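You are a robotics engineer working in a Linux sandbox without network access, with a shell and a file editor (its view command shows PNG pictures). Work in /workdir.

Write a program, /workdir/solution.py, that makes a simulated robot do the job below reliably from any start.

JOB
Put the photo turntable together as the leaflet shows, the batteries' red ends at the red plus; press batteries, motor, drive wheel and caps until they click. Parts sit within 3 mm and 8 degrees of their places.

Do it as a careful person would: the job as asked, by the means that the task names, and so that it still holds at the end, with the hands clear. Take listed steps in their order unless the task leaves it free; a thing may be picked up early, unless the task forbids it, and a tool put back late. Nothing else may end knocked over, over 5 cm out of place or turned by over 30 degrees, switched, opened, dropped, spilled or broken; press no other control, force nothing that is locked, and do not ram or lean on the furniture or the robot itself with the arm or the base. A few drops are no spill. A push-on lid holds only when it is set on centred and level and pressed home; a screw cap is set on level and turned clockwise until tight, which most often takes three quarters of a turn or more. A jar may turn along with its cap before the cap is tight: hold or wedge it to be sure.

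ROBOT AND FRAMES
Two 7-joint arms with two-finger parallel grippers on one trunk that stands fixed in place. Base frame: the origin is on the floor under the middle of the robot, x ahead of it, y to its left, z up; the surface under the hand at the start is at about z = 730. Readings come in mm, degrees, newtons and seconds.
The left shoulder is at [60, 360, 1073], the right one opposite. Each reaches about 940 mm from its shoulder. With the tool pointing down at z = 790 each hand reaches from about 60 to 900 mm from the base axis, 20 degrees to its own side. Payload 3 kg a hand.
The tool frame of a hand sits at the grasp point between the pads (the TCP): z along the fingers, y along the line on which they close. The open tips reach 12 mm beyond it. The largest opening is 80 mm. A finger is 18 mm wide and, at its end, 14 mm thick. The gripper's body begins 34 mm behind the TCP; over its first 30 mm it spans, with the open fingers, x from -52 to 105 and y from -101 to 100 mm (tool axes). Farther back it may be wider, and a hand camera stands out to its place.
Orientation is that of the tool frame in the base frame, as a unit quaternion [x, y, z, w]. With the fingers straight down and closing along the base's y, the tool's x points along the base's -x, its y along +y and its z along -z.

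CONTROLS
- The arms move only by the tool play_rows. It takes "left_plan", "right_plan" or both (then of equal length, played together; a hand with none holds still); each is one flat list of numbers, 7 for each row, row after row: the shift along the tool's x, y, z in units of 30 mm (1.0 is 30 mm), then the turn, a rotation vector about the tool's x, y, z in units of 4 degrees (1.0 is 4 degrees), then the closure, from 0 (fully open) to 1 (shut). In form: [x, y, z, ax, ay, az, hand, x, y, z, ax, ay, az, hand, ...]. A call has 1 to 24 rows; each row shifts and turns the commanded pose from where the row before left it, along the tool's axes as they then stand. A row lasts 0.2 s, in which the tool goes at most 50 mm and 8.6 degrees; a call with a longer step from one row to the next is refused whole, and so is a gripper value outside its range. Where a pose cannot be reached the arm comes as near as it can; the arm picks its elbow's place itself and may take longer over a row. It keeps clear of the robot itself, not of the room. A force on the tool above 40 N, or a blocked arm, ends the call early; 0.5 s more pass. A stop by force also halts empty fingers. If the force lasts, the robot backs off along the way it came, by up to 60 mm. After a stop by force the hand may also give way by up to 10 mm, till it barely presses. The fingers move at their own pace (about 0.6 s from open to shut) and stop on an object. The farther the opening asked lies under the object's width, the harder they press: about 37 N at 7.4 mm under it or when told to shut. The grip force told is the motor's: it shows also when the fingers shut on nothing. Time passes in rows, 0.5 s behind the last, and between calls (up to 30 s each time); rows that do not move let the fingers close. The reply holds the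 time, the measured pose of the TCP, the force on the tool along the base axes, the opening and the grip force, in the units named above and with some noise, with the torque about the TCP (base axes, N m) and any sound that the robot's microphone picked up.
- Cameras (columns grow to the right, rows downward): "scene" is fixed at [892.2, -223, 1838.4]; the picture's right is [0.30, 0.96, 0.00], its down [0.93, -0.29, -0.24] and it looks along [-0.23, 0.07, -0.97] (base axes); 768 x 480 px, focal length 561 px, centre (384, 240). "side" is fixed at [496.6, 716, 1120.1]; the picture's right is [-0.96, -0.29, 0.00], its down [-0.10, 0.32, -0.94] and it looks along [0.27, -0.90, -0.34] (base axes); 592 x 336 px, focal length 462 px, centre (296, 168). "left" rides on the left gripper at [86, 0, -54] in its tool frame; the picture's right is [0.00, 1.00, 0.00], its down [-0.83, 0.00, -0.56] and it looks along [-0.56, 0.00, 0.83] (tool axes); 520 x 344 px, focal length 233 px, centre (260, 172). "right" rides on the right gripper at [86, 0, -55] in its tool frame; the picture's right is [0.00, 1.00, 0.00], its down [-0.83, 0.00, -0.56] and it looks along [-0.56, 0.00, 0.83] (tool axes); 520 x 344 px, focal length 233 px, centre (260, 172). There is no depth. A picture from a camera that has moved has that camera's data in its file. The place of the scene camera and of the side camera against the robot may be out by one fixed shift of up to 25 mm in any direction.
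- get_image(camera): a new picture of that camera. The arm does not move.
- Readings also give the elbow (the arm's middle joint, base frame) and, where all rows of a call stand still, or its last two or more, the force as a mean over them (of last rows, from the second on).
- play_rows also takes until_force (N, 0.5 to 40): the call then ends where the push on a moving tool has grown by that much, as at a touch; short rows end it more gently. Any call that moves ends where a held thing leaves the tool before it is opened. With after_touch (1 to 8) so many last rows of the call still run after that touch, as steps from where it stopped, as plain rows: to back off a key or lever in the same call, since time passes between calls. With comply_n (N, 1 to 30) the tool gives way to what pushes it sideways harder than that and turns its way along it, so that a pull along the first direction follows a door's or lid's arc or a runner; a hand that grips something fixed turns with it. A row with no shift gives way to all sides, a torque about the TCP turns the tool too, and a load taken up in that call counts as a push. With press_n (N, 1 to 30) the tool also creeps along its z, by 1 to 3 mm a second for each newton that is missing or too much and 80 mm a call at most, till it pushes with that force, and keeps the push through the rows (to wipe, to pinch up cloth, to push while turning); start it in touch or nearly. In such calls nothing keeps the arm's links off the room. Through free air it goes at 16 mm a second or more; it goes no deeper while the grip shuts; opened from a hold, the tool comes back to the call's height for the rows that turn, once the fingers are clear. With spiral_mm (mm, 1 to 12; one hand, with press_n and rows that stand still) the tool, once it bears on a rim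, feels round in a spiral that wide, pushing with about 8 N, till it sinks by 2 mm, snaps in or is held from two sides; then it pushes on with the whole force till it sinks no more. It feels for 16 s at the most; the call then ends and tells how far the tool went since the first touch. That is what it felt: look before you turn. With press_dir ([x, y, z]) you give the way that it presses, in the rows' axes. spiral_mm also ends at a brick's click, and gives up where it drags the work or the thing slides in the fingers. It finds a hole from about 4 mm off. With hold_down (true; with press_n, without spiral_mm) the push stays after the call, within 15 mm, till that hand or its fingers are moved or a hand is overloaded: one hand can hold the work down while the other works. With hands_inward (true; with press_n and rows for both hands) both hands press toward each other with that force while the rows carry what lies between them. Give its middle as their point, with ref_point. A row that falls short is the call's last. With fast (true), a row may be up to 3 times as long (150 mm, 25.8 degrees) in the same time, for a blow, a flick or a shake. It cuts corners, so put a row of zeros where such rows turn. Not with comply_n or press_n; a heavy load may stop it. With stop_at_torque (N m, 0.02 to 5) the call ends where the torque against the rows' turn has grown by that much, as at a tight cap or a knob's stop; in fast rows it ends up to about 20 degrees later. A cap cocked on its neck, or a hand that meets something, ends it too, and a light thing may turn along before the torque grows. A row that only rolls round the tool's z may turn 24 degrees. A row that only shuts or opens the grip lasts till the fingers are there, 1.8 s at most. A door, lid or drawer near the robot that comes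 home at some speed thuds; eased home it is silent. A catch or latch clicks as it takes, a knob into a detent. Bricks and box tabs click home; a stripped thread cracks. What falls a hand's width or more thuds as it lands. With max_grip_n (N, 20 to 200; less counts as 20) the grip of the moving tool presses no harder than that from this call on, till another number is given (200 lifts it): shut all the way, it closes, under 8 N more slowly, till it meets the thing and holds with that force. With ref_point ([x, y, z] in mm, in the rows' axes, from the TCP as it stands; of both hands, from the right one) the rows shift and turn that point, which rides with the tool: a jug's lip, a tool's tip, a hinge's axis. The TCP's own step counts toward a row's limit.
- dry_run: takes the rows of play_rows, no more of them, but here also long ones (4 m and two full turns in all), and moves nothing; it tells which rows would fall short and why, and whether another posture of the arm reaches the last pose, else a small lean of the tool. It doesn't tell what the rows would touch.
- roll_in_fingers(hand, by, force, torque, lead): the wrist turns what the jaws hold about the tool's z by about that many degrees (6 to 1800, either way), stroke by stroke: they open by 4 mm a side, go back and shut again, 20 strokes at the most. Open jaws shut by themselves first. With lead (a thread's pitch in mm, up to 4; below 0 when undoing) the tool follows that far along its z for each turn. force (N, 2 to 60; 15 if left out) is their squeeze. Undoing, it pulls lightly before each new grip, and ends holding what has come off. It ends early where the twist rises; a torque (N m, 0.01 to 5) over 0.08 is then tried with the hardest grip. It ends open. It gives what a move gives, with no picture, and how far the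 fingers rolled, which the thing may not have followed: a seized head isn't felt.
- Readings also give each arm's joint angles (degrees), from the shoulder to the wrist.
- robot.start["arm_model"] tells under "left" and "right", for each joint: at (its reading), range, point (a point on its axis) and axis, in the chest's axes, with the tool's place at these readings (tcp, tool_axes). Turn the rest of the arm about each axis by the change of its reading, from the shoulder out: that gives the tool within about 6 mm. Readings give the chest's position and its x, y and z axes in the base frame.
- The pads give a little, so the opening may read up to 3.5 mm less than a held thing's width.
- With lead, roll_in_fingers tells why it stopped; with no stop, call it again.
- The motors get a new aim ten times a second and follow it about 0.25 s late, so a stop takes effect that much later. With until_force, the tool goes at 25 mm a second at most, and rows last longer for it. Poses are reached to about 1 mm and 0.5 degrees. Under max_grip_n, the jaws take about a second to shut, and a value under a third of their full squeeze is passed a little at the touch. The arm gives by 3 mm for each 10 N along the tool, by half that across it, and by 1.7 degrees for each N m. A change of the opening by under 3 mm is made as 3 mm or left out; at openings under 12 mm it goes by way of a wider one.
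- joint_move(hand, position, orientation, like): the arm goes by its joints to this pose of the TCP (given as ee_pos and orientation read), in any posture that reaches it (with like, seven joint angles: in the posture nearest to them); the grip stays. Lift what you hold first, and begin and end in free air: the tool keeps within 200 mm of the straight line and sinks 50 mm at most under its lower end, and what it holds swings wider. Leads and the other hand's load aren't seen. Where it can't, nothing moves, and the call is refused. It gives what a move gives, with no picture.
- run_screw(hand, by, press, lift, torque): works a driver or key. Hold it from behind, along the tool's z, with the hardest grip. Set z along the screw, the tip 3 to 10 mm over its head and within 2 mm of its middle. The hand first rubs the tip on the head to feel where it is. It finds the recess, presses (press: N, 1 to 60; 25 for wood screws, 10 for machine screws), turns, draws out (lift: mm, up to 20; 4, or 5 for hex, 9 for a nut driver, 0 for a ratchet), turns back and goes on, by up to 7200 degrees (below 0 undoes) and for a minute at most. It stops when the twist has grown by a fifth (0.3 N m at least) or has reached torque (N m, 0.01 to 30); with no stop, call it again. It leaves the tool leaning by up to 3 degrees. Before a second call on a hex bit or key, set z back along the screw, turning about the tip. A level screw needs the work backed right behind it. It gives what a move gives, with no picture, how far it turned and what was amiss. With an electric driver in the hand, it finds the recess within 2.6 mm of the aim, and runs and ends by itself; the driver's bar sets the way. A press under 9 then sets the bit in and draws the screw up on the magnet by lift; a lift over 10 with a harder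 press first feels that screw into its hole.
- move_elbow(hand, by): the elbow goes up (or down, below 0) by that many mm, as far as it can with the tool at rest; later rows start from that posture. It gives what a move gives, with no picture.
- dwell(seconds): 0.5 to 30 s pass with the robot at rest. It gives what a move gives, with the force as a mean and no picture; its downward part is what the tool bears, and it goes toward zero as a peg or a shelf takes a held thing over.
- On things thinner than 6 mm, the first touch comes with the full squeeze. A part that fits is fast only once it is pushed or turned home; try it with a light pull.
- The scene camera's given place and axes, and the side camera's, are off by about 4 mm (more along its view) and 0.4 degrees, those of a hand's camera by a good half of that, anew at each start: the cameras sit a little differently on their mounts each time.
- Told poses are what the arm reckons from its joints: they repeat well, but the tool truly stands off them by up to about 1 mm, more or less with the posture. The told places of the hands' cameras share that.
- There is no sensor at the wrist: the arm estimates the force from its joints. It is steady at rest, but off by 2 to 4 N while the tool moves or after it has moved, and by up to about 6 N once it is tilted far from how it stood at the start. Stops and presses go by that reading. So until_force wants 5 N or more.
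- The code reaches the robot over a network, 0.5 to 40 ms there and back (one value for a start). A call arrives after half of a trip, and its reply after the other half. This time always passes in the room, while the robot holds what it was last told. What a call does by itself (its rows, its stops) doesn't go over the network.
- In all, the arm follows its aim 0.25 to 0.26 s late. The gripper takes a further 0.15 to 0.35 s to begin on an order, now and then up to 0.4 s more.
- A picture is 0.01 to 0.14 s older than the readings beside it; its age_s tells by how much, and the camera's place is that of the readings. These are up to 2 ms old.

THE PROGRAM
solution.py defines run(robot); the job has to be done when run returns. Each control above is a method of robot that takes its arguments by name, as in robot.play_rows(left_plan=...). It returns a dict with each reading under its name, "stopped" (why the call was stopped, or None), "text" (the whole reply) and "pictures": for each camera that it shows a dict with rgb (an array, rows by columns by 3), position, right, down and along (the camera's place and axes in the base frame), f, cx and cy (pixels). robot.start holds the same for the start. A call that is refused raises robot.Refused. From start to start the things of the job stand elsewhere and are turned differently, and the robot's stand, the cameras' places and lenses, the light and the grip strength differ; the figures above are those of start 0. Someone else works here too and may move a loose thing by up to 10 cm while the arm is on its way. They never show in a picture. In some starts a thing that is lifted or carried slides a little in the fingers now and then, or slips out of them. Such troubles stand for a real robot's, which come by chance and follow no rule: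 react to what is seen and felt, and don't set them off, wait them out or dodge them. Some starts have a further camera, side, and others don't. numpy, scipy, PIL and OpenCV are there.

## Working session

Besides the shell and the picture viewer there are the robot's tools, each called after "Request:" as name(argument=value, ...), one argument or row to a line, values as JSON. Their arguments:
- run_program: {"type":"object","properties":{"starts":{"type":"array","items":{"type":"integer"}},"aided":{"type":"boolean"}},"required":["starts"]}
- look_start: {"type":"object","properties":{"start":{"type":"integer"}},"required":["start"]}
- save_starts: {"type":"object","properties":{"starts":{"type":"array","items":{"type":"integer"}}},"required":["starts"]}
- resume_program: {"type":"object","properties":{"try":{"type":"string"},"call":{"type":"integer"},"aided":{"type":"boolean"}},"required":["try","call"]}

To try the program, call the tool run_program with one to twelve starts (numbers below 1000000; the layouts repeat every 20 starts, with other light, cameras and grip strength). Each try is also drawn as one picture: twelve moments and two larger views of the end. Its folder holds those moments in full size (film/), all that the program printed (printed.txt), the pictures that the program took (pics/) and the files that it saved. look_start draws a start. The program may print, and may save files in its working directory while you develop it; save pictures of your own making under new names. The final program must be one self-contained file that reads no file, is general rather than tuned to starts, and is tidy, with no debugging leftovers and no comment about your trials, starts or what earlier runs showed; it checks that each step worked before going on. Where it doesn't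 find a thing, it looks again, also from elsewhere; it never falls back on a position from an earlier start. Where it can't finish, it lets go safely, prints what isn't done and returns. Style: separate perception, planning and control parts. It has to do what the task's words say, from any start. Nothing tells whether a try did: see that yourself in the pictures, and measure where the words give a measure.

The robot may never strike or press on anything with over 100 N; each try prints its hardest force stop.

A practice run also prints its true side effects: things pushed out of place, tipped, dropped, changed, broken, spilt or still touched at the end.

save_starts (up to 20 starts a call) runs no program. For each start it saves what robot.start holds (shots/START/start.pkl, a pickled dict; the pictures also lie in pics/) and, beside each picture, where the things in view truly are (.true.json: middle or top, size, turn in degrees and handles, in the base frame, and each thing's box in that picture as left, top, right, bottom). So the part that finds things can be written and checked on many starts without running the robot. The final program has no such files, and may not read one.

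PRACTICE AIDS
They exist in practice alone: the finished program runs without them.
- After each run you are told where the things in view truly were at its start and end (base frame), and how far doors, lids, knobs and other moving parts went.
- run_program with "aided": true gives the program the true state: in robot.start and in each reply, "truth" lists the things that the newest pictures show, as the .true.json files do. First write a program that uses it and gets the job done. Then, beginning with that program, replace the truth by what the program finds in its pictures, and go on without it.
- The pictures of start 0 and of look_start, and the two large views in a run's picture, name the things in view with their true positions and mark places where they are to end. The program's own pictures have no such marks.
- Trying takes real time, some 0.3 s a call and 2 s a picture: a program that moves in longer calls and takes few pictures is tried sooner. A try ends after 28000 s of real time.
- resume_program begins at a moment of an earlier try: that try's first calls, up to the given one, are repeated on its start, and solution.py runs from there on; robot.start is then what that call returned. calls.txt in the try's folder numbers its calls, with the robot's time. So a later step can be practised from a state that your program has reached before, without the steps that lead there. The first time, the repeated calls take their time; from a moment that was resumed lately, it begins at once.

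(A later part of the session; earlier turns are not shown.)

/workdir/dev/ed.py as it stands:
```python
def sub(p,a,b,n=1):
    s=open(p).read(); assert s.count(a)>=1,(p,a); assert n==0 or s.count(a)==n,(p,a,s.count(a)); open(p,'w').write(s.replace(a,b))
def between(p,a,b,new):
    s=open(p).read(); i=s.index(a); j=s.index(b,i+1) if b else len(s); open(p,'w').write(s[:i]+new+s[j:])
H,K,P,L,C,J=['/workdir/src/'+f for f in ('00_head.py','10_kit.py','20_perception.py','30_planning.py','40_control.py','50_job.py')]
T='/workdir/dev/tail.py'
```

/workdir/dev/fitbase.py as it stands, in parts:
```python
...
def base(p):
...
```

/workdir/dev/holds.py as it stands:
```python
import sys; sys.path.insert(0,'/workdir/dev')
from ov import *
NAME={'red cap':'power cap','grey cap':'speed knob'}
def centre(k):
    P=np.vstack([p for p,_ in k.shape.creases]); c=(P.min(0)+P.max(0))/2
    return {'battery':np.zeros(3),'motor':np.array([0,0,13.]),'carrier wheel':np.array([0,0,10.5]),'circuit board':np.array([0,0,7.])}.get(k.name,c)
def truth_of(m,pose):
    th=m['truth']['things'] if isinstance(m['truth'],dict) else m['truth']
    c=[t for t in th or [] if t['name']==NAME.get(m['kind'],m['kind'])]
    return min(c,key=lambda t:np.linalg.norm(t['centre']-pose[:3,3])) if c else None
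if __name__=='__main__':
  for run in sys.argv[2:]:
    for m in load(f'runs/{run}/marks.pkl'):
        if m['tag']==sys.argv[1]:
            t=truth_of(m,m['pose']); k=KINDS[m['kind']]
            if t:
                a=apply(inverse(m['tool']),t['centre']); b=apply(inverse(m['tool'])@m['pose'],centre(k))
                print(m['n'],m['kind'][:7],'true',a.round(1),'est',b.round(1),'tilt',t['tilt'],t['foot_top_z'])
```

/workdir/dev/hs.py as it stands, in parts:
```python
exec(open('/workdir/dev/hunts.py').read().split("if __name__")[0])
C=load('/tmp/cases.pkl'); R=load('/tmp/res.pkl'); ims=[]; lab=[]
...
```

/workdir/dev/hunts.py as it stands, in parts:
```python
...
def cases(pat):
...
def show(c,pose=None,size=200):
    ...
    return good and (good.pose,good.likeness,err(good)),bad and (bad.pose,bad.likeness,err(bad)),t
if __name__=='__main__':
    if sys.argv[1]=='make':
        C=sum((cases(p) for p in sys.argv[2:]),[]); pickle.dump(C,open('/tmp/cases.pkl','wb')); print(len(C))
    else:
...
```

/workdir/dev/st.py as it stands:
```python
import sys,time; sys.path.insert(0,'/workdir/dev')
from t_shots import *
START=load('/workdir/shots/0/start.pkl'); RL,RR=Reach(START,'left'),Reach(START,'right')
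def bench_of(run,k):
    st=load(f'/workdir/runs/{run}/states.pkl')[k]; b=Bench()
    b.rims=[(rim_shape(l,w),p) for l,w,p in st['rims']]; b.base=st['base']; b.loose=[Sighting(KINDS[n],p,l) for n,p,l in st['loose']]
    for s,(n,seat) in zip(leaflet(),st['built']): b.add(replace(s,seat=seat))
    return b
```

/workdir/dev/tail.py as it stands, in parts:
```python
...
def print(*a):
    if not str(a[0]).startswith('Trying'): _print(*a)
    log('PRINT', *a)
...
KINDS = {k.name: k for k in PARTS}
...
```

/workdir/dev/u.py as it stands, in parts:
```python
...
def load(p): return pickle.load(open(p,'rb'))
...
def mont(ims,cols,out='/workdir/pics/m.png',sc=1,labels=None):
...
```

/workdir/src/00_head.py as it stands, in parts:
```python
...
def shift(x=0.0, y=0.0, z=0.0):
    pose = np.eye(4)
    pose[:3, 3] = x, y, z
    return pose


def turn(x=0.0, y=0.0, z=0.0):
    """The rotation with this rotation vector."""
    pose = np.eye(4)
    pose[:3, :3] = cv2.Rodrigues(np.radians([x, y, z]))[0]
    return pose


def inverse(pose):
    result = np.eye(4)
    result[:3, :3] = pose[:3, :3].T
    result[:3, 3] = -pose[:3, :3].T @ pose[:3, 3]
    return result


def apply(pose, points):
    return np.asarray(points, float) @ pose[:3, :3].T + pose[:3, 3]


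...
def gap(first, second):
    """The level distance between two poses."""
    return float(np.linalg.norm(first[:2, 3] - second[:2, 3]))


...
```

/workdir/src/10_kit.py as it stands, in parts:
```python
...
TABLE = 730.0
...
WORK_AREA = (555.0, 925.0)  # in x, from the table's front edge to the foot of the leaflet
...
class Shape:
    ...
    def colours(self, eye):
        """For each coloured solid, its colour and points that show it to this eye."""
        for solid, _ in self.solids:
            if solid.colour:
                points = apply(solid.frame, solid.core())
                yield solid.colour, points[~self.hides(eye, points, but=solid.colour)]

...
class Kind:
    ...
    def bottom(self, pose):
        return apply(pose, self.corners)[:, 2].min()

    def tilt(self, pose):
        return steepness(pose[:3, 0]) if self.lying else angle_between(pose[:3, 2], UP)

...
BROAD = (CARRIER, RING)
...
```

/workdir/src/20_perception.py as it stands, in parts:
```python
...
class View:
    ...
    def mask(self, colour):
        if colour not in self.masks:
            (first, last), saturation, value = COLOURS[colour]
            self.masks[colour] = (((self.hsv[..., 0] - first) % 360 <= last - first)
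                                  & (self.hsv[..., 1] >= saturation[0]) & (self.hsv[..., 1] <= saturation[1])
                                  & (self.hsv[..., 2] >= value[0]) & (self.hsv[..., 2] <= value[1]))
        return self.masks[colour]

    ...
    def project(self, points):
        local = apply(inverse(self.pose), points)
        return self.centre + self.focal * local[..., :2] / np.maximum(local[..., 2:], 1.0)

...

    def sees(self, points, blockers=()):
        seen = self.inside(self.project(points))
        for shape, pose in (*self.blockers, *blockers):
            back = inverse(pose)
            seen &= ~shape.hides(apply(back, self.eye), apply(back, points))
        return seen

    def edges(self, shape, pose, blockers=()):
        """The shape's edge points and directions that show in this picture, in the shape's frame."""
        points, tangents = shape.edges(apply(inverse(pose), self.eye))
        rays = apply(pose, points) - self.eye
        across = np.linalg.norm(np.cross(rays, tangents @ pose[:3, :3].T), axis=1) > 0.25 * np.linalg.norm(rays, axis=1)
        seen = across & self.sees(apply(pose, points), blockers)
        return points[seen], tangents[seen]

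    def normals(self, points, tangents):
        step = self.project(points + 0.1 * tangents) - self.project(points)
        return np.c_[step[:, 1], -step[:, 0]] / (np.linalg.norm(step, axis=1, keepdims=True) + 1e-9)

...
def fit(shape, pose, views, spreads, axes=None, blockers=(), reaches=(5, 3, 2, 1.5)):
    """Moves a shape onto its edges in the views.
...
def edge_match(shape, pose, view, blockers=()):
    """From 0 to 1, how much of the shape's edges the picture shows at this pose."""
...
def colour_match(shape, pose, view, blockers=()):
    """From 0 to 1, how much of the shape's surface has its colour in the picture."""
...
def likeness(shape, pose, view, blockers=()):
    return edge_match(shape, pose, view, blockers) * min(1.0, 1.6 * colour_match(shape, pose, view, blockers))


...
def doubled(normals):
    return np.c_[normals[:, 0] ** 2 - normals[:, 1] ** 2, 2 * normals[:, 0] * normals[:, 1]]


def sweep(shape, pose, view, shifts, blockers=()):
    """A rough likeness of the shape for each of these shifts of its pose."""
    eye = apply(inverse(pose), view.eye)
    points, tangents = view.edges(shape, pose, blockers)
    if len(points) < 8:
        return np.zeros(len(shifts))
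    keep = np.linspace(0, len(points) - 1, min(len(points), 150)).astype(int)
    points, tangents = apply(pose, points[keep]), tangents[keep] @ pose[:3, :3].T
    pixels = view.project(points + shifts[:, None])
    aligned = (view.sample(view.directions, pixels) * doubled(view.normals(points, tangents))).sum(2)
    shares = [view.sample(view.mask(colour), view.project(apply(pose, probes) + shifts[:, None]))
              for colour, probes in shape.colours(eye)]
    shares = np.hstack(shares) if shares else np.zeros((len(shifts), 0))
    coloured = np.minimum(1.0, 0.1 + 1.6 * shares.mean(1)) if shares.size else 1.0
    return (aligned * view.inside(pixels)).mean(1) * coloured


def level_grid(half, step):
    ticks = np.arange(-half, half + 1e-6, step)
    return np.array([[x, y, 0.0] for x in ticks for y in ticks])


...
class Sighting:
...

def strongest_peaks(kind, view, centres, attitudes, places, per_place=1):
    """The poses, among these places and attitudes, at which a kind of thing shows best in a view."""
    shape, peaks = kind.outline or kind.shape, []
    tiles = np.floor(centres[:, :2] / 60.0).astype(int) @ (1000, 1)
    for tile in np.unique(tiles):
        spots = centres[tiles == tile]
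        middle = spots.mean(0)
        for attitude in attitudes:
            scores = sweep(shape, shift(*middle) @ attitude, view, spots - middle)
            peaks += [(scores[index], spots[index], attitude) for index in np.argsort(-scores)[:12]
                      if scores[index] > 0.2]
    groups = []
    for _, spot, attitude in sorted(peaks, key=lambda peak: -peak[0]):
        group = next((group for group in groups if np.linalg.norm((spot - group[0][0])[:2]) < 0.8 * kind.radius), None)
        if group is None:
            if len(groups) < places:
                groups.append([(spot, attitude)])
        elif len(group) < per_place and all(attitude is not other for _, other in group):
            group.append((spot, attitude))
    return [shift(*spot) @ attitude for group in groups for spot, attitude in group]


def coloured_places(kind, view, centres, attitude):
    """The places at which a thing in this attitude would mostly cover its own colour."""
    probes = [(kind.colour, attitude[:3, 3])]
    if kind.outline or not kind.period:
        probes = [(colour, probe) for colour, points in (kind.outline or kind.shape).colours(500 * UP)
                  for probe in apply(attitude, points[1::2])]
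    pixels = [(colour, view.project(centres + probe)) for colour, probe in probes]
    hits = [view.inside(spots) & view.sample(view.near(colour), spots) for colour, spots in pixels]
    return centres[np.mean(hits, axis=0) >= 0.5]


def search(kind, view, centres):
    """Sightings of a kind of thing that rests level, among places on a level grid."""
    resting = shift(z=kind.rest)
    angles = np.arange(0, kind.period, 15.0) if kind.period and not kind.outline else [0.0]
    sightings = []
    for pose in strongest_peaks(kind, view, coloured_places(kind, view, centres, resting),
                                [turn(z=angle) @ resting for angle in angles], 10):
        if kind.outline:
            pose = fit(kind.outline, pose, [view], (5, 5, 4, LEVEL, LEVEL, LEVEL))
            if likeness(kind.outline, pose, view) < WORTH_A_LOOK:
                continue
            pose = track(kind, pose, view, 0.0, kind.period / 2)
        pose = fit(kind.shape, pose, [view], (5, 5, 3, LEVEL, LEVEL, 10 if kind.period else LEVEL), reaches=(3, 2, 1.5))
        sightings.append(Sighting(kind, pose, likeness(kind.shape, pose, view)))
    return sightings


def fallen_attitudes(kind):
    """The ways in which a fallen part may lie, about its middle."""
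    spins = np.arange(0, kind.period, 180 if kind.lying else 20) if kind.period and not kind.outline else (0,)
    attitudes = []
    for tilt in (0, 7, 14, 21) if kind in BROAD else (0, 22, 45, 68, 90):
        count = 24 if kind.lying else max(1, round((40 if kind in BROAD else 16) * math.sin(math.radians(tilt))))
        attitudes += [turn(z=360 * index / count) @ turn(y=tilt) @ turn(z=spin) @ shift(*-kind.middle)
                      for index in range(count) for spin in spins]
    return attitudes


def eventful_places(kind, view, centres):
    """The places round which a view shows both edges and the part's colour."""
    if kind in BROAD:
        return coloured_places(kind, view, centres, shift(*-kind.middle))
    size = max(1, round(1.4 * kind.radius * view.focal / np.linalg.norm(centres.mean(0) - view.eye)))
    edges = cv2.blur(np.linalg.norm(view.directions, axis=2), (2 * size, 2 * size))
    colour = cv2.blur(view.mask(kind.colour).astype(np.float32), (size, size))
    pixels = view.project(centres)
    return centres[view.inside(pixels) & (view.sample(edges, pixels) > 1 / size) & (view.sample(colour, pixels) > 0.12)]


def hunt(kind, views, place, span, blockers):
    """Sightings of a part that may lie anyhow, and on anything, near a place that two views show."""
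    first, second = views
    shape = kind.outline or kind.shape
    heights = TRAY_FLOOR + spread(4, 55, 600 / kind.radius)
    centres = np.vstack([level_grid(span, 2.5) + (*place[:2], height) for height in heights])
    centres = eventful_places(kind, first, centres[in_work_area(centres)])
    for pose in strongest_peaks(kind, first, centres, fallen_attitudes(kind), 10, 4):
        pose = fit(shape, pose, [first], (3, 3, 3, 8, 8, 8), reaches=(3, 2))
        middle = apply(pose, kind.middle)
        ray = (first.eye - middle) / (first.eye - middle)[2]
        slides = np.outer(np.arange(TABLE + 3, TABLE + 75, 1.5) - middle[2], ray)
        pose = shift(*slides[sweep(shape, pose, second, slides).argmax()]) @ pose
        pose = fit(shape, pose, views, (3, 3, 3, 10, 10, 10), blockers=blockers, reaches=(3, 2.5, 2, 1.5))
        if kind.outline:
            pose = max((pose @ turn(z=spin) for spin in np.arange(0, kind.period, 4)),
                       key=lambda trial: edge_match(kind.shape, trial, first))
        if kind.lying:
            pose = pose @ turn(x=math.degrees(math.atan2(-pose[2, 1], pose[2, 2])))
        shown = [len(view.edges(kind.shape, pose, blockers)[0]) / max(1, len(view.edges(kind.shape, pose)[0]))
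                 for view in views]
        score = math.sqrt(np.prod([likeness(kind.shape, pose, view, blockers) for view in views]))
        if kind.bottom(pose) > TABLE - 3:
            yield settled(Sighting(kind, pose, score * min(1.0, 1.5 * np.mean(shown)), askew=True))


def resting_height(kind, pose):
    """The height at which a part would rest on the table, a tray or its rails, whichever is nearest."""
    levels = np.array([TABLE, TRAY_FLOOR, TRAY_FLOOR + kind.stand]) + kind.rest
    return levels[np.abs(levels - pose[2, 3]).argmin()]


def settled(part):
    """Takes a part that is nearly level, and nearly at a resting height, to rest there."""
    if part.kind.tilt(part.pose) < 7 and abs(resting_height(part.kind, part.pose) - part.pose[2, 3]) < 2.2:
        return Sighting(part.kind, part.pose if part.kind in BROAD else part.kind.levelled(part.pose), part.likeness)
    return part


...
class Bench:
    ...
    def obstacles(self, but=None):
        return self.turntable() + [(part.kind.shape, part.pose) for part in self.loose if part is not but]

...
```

View /workdir/pics/m.png

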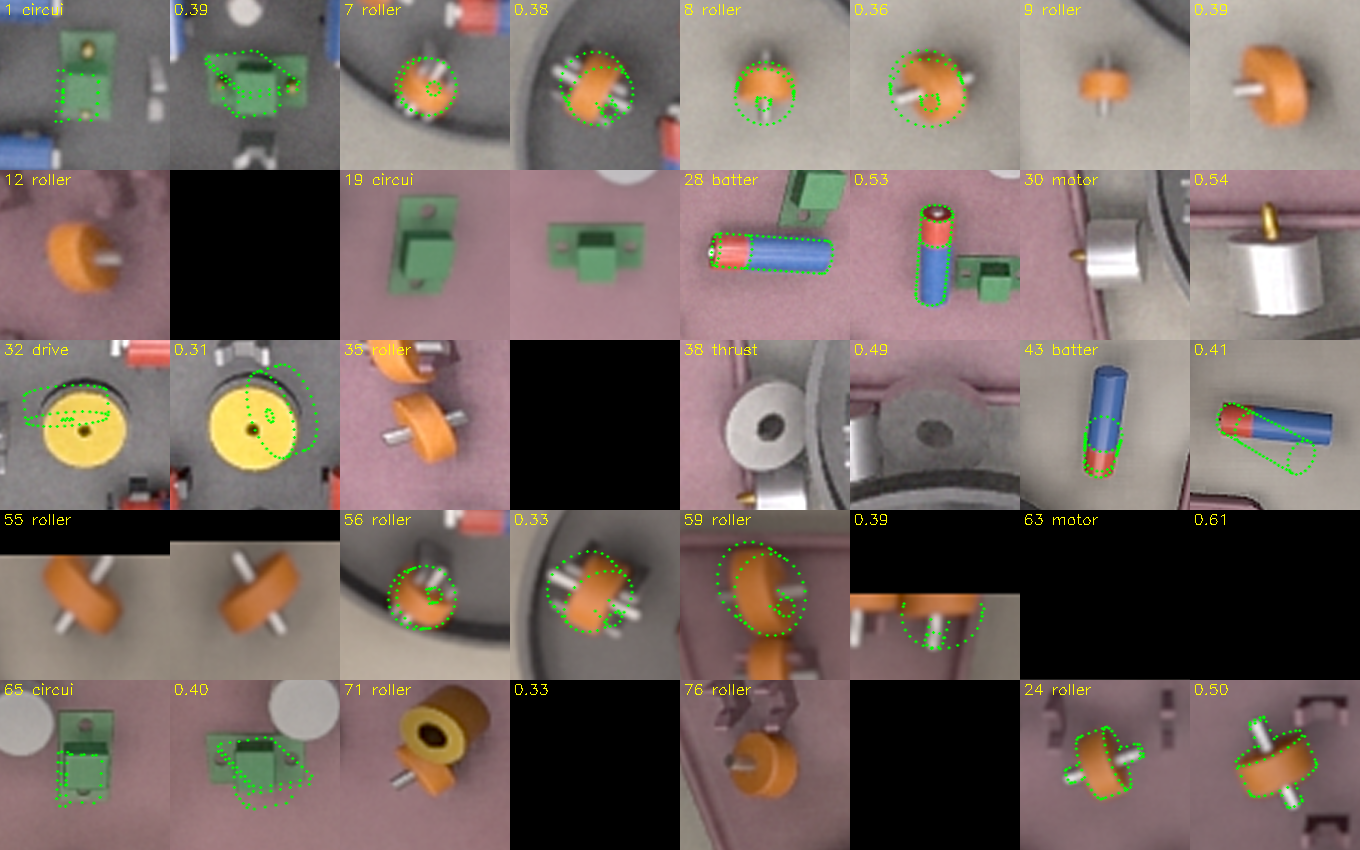

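```bash
cd /workdir && python3 - <<'E'
exec(open('/workdir/dev/ed.py').read())
between(P,"def strongest_peaks","def coloured_places",'''def strongest_peaks(kind, views, centres, attitudes, places, per_place=1):
    """The poses, among these places and attitudes, at which a kind of thing shows best in all the views."""
    shape, peaks = kind.outline or kind.shape, []
    tiles = np.floor(centres / (60.0, 60.0, 500 / kind.radius)).astype(int) @ (10 ** 6, 10 ** 3, 1)
    for tile in np.unique(tiles):
        spots = centres[tiles == tile]
        middle = spots.mean(0)
        spots = spots[np.argsort(np.abs(spots[:, 2] - middle[2]), kind="stable")]
        rays = [np.unique(np.floor(view.project(spots) / 1.5) @ (1, 1000), return_index=True, return_inverse=True)[1:]
                for view in views]
        for attitude in attitudes:
            scores = [np.maximum(0.0, sweep(shape, shift(*middle) @ attitude, view, spots[distinct] - middle))[same]
                      for view, (distinct, same) in zip(views, rays)]
            scores = np.prod(scores, axis=0) ** (1 / len(views))
            peaks += [(scores[index], spots[index], attitude) for index in np.argsort(-scores)[:12]
                      if scores[index] > 0.15]
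    groups = []
    for _, spot, attitude in sorted(peaks, key=lambda peak: -peak[0]):
        group = next((group for group in groups if np.linalg.norm((spot - group[0][0])[:2]) < 0.8 * kind.radius), None)
        if group is None:
            if len(groups) < places:
                groups.append([(spot, attitude)])
        elif len(group) < per_place and all(attitude is not other for _, other in group):
            group.append((spot, attitude))
    return [shift(*spot) @ attitude for group in groups for spot, attitude in group]


''')
sub(P,"strongest_peaks(kind, view, coloured_places","strongest_peaks(kind, [view], coloured_places")
sub(P,"180 if kind.lying else 20)","180 if kind.lying else 15)")
between(P,"def hunt(","def resting_height",'''def hunt(kind, views, place, span, blockers):
    """Sightings of a part that may lie anyhow, and on anything, near a place that the views show."""
    centres = np.vstack([level_grid(span, 2.0) + (*place[:2], TABLE + height) for height in range(3, 66, 2)])
    centres = centres[(centres[:, 0] > WORK_AREA[0]) & (centres[:, 0] < WORK_AREA[1] + 10)]
    for view in views:
        centres = eventful_places(kind, view, centres) if len(centres) else centres
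    for pose in strongest_peaks(kind, views, centres, fallen_attitudes(kind), 10, 5):
        pose = fit(kind.outline or kind.shape, pose, views, (3, 3, 3, 10, 10, 10), blockers=blockers,
                   reaches=(3, 2.5, 2, 1.5))
        if kind.outline:
            pose = max((pose @ turn(z=spin) for spin in np.arange(0, kind.period, 4)),
                       key=lambda trial: edge_match(kind.shape, trial, views[0]))
        if kind.lying:
            pose = pose @ turn(x=math.degrees(math.atan2(-pose[2, 1], pose[2, 2])))
        shown = [len(view.edges(kind.shape, pose, blockers)[0]) / max(1, len(view.edges(kind.shape, pose)[0]))
                 for view in views]
        score = math.sqrt(np.prod([likeness(kind.shape, pose, view, blockers) for view in views]))
        if kind.bottom(pose) > TABLE - 3:
            yield settled(Sighting(kind, pose, score * min(1.0, 1.5 * np.mean(shown)), askew=True))


''')
E
time python3 dev/hunts.py all 1 7 8 9 12 19 28 30 32 35 38 43 56 65 71 76 0 18 27 15
```

```text
1 203 circuit board 120 [ 714 -134  752] good 0.69 t3 bad 0.48 d4 40s
7 203 roller 175 [ 773 -209  759] good 0.52 t1 bad 0.38 d10 8s
8 203 roller 120 [ 816 -264  741] good 0.00 t0 bad 0.30 d75 9s
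9 203 roller 175 [ 816 -264  741] good 0.00 t0 bad 0.39 d8 10s
12 203 roller 175 [ 694 -375  746] good 0.00 t0 bad 0.42 d248 12s
19 205 circuit board 120 [680  15 742] good 0.74 t0 bad 0.37 d22 35s
28 206 battery 120 [716  33 742] good 0.85 t0 bad 0.45 d6 14s
30 206 motor 120 [ 779 -314  743] good 0.59 t77 bad 0.54 d10 63s
32 206 drive wheel 120 [ 748 -236  746] good 0.00 t0 bad 0.41 d20 2s
35 206 roller 175 [ 694 -358  746] good 0.00 t0 bad 0.31 d164 6s
38 206 thrust bearing 120 [ 753 -309  741] good 0.00 t0 bad 0.57 d162 84s
43 215 battery 120 [ 629 -112  737] good 0.88 t0 bad 0.40 d154 19s
56 218 roller 120 [ 810 -235  759] good 0.50 t1 bad 0.42 d5 6s
65 219 circuit board 120 [688  -7 742] good 0.78 t0 bad 0.00 d0 27s
71 219 roller 175 [ 757 -375  746] good 0.00 t0 bad 0.30 d210 4s
76 219 roller 120 [ 692 -617  746] good 0.00 t0 bad 0.00 d0 2s
0 203 motor 120 [ 687 -228  755] good 0.76 t2 bad 0.61 d35 59s
18 205 motor 120 [ 779 -307  743] good 0.69 t0 bad 0.47 d151 57s
27 205 carrier wheel 120 [ 769 -309  761] good 0.70 t17 bad 0.00 d0 60s
15 203 platter ring 120 [700  14 747] good 0.85 t3 bad 0.00 d0 204s
0 ok 
real	7m15.496s
user	12m0.833s
sys	0m0.822s
```

```bash
cd /workdir && cat > /tmp/t.py <<'E'
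exec(open('/workdir/dev/hunts.py').read().split("if __name__")[0])
C=load('/tmp/cases.pkl'); ims=[]
for i in (8,9,12,35,76,38):
    c=C[i]; k=KINDS[c['a']['kind']]; vs=[mk(c['a']),mk(c['b'])]; ce=np.array(c['true']['centre'])
    g=np.vstack([level_grid(2,1.)+(0,0,z) for z in (-1,0,1)])
    A=fallen_attitudes(k); S=np.array([[sweep(k.shape,shift(*ce)@a,v,g) for v in vs] for a in A]); J=np.sqrt(np.maximum(S,0).prod(1))
    a,s=np.unravel_index(J.argmax(),J.shape); pose=shift(*ce+g[s])@A[a]
    p2=fit(k.shape,pose,vs,(3,3,3,10,10,10),reaches=(3,2.5,2,1.5))
    print(i,[len(eventful_places(k,v,ce+g)) for v in vs],S[a,:,s].round(2),round(k.tilt(pose)),round(k.tilt(p2)),[(round(edge_match(k.shape,p2,v),2),round(colour_match(k.shape,p2,v),2)) for v in vs],[round(v.grain,1) for v in vs],[v.project(ce).round() for v in vs])
    ims+=show(c,p2,220)
mont(ims,6)
E
python3 /tmp/t.py
```

```text
8 [75, 75] [0.33 0.43] 45 43 [(0.46, 1.0), (0.55, 1.0)] [2.4, 2.4] [array([260., 185.]), array([181., 121.])]
9 [75, 75] [0.34 0.56] 90 78 [(0.52, 0.79), (0.52, 1.0)] [2.4, 2.5] [array([213., 181.]), array([153.,  42.])]
12 [75, 0] [-0.02  0.  ] 0 1 [(0.21, 0.79), (0.0, 1.0)] [2.4, 2.5] [array([93., 90.]), array([ 293., -147.])]
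35 [75, 0] [-0.07  0.  ] 0 4 [(0.28, 0.79), (0.0, 1.0)] [2.8, 3.0] [array([108.,  88.]), array([ 288., -110.])]
76 [75, 0] [0.14 0.  ] 0 5 [(0.47, 0.86), (0.0, 1.0)] [1.3, 1.8] [array([148., 158.]), array([205., -48.])]
38 [75, 75] [0.66 0.37] 0 13 [(0.52, 1.0), (0.4, 0.94)] [2.9, 2.9] [array([224., 145.]), array([230.,  81.])]
```

View /workdir/pics/m.png

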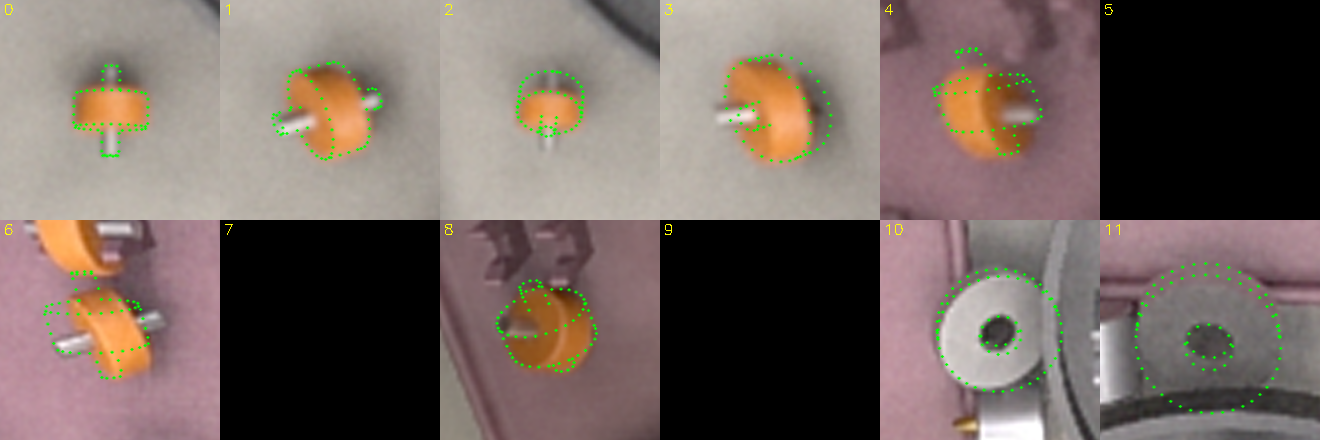

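```bash
cd /workdir && python3 - <<'E'
exec(open('/workdir/dev/ed.py').read())
sub(P,'''    def sees(self, points''','''    def sample_shifted(self, image, points, shifts):
        """One row for each shift of what an image has at the points; zero beyond its border."""
        back = inverse(self.pose)
        local, moved = apply(back, points).astype(np.float32), (shifts @ back[:3, :3].T).astype(np.float32)
        scale = np.float32(self.focal) / np.maximum(local[:, 2] + moved[:, 2:], 1)
        columns, rows = ((local[:, axis] + moved[:, axis, None]) * scale + np.float32(self.centre[axis] - 0.5)
                         for axis in (0, 1))
        return cv2.remap(image, columns, rows, cv2.INTER_NEAREST)

    def sees(self, points''')
between(P,"    pixels = view.project(points + shifts[:, None])","def level_grid",'''    expected = doubled(view.normals(points, tangents)).astype(np.float32).ravel() / len(points)
    scores = view.sample_shifted(view.directions, points, shifts).reshape(len(shifts), -1) @ expected
    shares = [view.sample_shifted(view.mask(colour).view(np.uint8), apply(pose, probes), shifts)
              for colour, probes in shape.colours(eye) if len(probes)]
    return scores * np.minimum(1.0, 0.1 + 1.6 * np.hstack(shares).mean(1)) if shares else scores


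''')
sub(P,"min(len(points), 150)","min(len(points), 120)")
between(P,"def fallen_attitudes","def eventful_places",'''def fallen_attitudes(kind):
    """The ways in which a fallen part may lie, about its middle."""
    spins = np.arange(0, kind.period, 180 if kind.lying else 15) if kind.period and not kind.outline else (0,)
    attitudes = []
    for tilt in (0, 7, 14, 21) if kind in BROAD else (0, 22, 45, 68, 90):
        girth = math.cos(math.radians(tilt)) if kind.lying else math.sin(math.radians(tilt))
        count = max(1, round(girth * (40 if kind in BROAD else 24 if kind.lying else 16)))
        attitudes += [turn(z=360 * index / count) @ turn(y=tilt) @ turn(z=spin) @ shift(*-kind.middle)
                      for index in range(count // 2 if kind.lying and not tilt else count) for spin in spins]
    return attitudes


''')
sub(P,"fallen_attitudes(kind), 10, 5)","fallen_attitudes(kind), 10, 6)")
sub(P,'''    centres = np.vstack([level_grid(span, 2.0) + (*place[:2], TABLE + height) for height in range(3, 66, 2)])
''','''    step = 3.0 if kind in BROAD else 2.0
    centres = np.vstack([level_grid(span, step) + (*place[:2], TABLE + height) for height in np.arange(3, 66, step)])
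''')
sub(P,'''    ticks = np.arange(-half, half + 1e-6, step)
    return np.array([[x, y, 0.0] for x in ticks for y in ticks])''','''    ticks = np.arange(-half, half + 1e-6, step)
    return np.stack(np.meshgrid(ticks, ticks, 0.0, indexing="ij"), axis=-1).reshape(-1, 3)''')
E
time python3 dev/hunts.py all 1 7 8 9 19 28 30 32 38 43 56 65 0 18 27 15
```

```text
1 203 circuit board 120 [ 714 -134  752] good 0.69 t3 bad 0.48 d4 15s
7 203 roller 175 [ 773 -209  759] good 0.52 t1 bad 0.45 d7 3s
8 203 roller 120 [ 816 -264  741] good 0.00 t0 bad 0.00 d0 3s
9 203 roller 175 [ 816 -264  741] good 0.00 t0 bad 0.38 d8 4s
19 205 circuit board 120 [680  15 742] good 0.74 t0 bad 0.37 d22 15s
28 206 battery 120 [716  33 742] good 0.85 t0 bad 0.59 d6 3s
30 206 motor 120 [ 779 -314  743] good 0.59 t77 bad 0.54 d10 12s
32 206 drive wheel 120 [ 748 -236  746] good 0.00 t0 bad 0.41 d20 1s
38 206 thrust bearing 120 [ 753 -309  741] good 0.00 t0 bad 0.57 d162 16s
43 215 battery 120 [ 629 -112  737] good 0.88 t0 bad 0.44 d156 5s
56 218 roller 120 [ 810 -235  759] good 0.50 t1 bad 0.44 d4 3s
65 219 circuit board 120 [688  -7 742] good 0.78 t0 bad 0.00 d0 10s
0 203 motor 120 [ 687 -228  755] good 0.76 t2 bad 0.61 d35 12s
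18 205 motor 120 [ 779 -307  743] good 0.69 t0 bad 0.47 d151 12s
27 205 carrier wheel 120 [ 769 -309  761] good 0.68 t17 bad 0.00 d0 11s
15 203 platter ring 120 [700  14 747] good 0.85 t3 bad 0.00 d0 18s
0 ok 
real	1m19.730s
user	2m26.371s
sys	0m0.520s
```

```bash
cd /workdir && cat > /tmp/t.py <<'E'
exec(open('/workdir/dev/hunts.py').read().split("if __name__")[0])
C=load('/tmp/cases.pkl')
for i in (8,9,38):
    c=C[i]; k=KINDS[c['a']['kind']]; vs=[mk(c['a']),mk(c['b'])]; ce=np.array(c['true']['centre']); b=bench_of(c['run'],c['a']['step'])
    print(c['place'].round(),ce,b.base[:3,3].round(),[(p.kind.name[:3],p.pose[:3,3].round()) for p in b.loose if gap(p.pose,shift(*ce))<60])
    print([(s.pose[:3,3].round(),round(k.tilt(s.pose)),round(s.likeness,2)) for s in hunt(k,vs,ce,10,b.obstacles())][:6])
E
python3 /tmp/t.py
```

```text
[ 760. -263.  900.] [ 816. -264.  741.] [ 713. -172.  730.] []
[]
[ 736. -200.  940.] [ 816. -264.  741.] [ 713. -172.  730.] []
[(array([ 817., -264.,  745.]), 69, 0.42), (array([ 816., -264.,  741.]), 76, 0.43), (array([ 811., -264.,  749.]), 66, 0.3), (array([ 806., -262.,  754.]), 79, 0.29), (array([ 808., -261.,  748.]), 76, 0.35), (array([ 811., -263.,  749.]), 64, 0.29)]
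[ 747. -273.  900.] [ 753. -309.  741.] [ 749. -200.  730.] []
[(array([ 754., -308.,  738.]), 18, 0.46), (array([ 753., -310.,  738.]), 32, 0.63), (array([ 755., -305.,  740.]), 23, 0.4), (array([ 755., -307.,  738.]), 17, 0.39), (array([ 753., -310.,  738.]), 33, 0.63), (array([ 744., -302.,  768.]), 68, 0.42)]
```

```bash
cd /workdir && ls && wc -l src/*.py && cat dev/build.sh
```

```text
dev
pics
runs
shots
solution.py
src
start0
  139 src/00_head.py
  322 src/10_kit.py
  610 src/20_perception.py
  210 src/30_planning.py
  133 src/40_control.py
  395 src/50_job.py
 1809 total
#!/bin/bash
# build.sh final | build.sh dev [STOP_AT] [RESUME_RUN RESUME_STEP]
cd /workdir
if [ "$1" = final ]; then
  (cat src/00_head.py; for f in src/10_kit.py src/20_perception.py src/30_planning.py src/40_control.py; do echo; cat $f; [ $f != src/40_control.py ] && echo; done; cat src/50_job.py) | grep -v '# DEV$' | cat -s > /tmp/s.py
  python3 dev/tidy.py
else
  R=None; [ -n "$3" ] && R="('$3',$4)"
  (cat src/*.py dev/tail.py; echo "STOP_AT=${2:-99}; RESUME=$R; DROP_P=${DROP:-dict()}") > solution.py
fi
python3 -c "import ast;ast.parse(open('/workdir/solution.py').read())"
```

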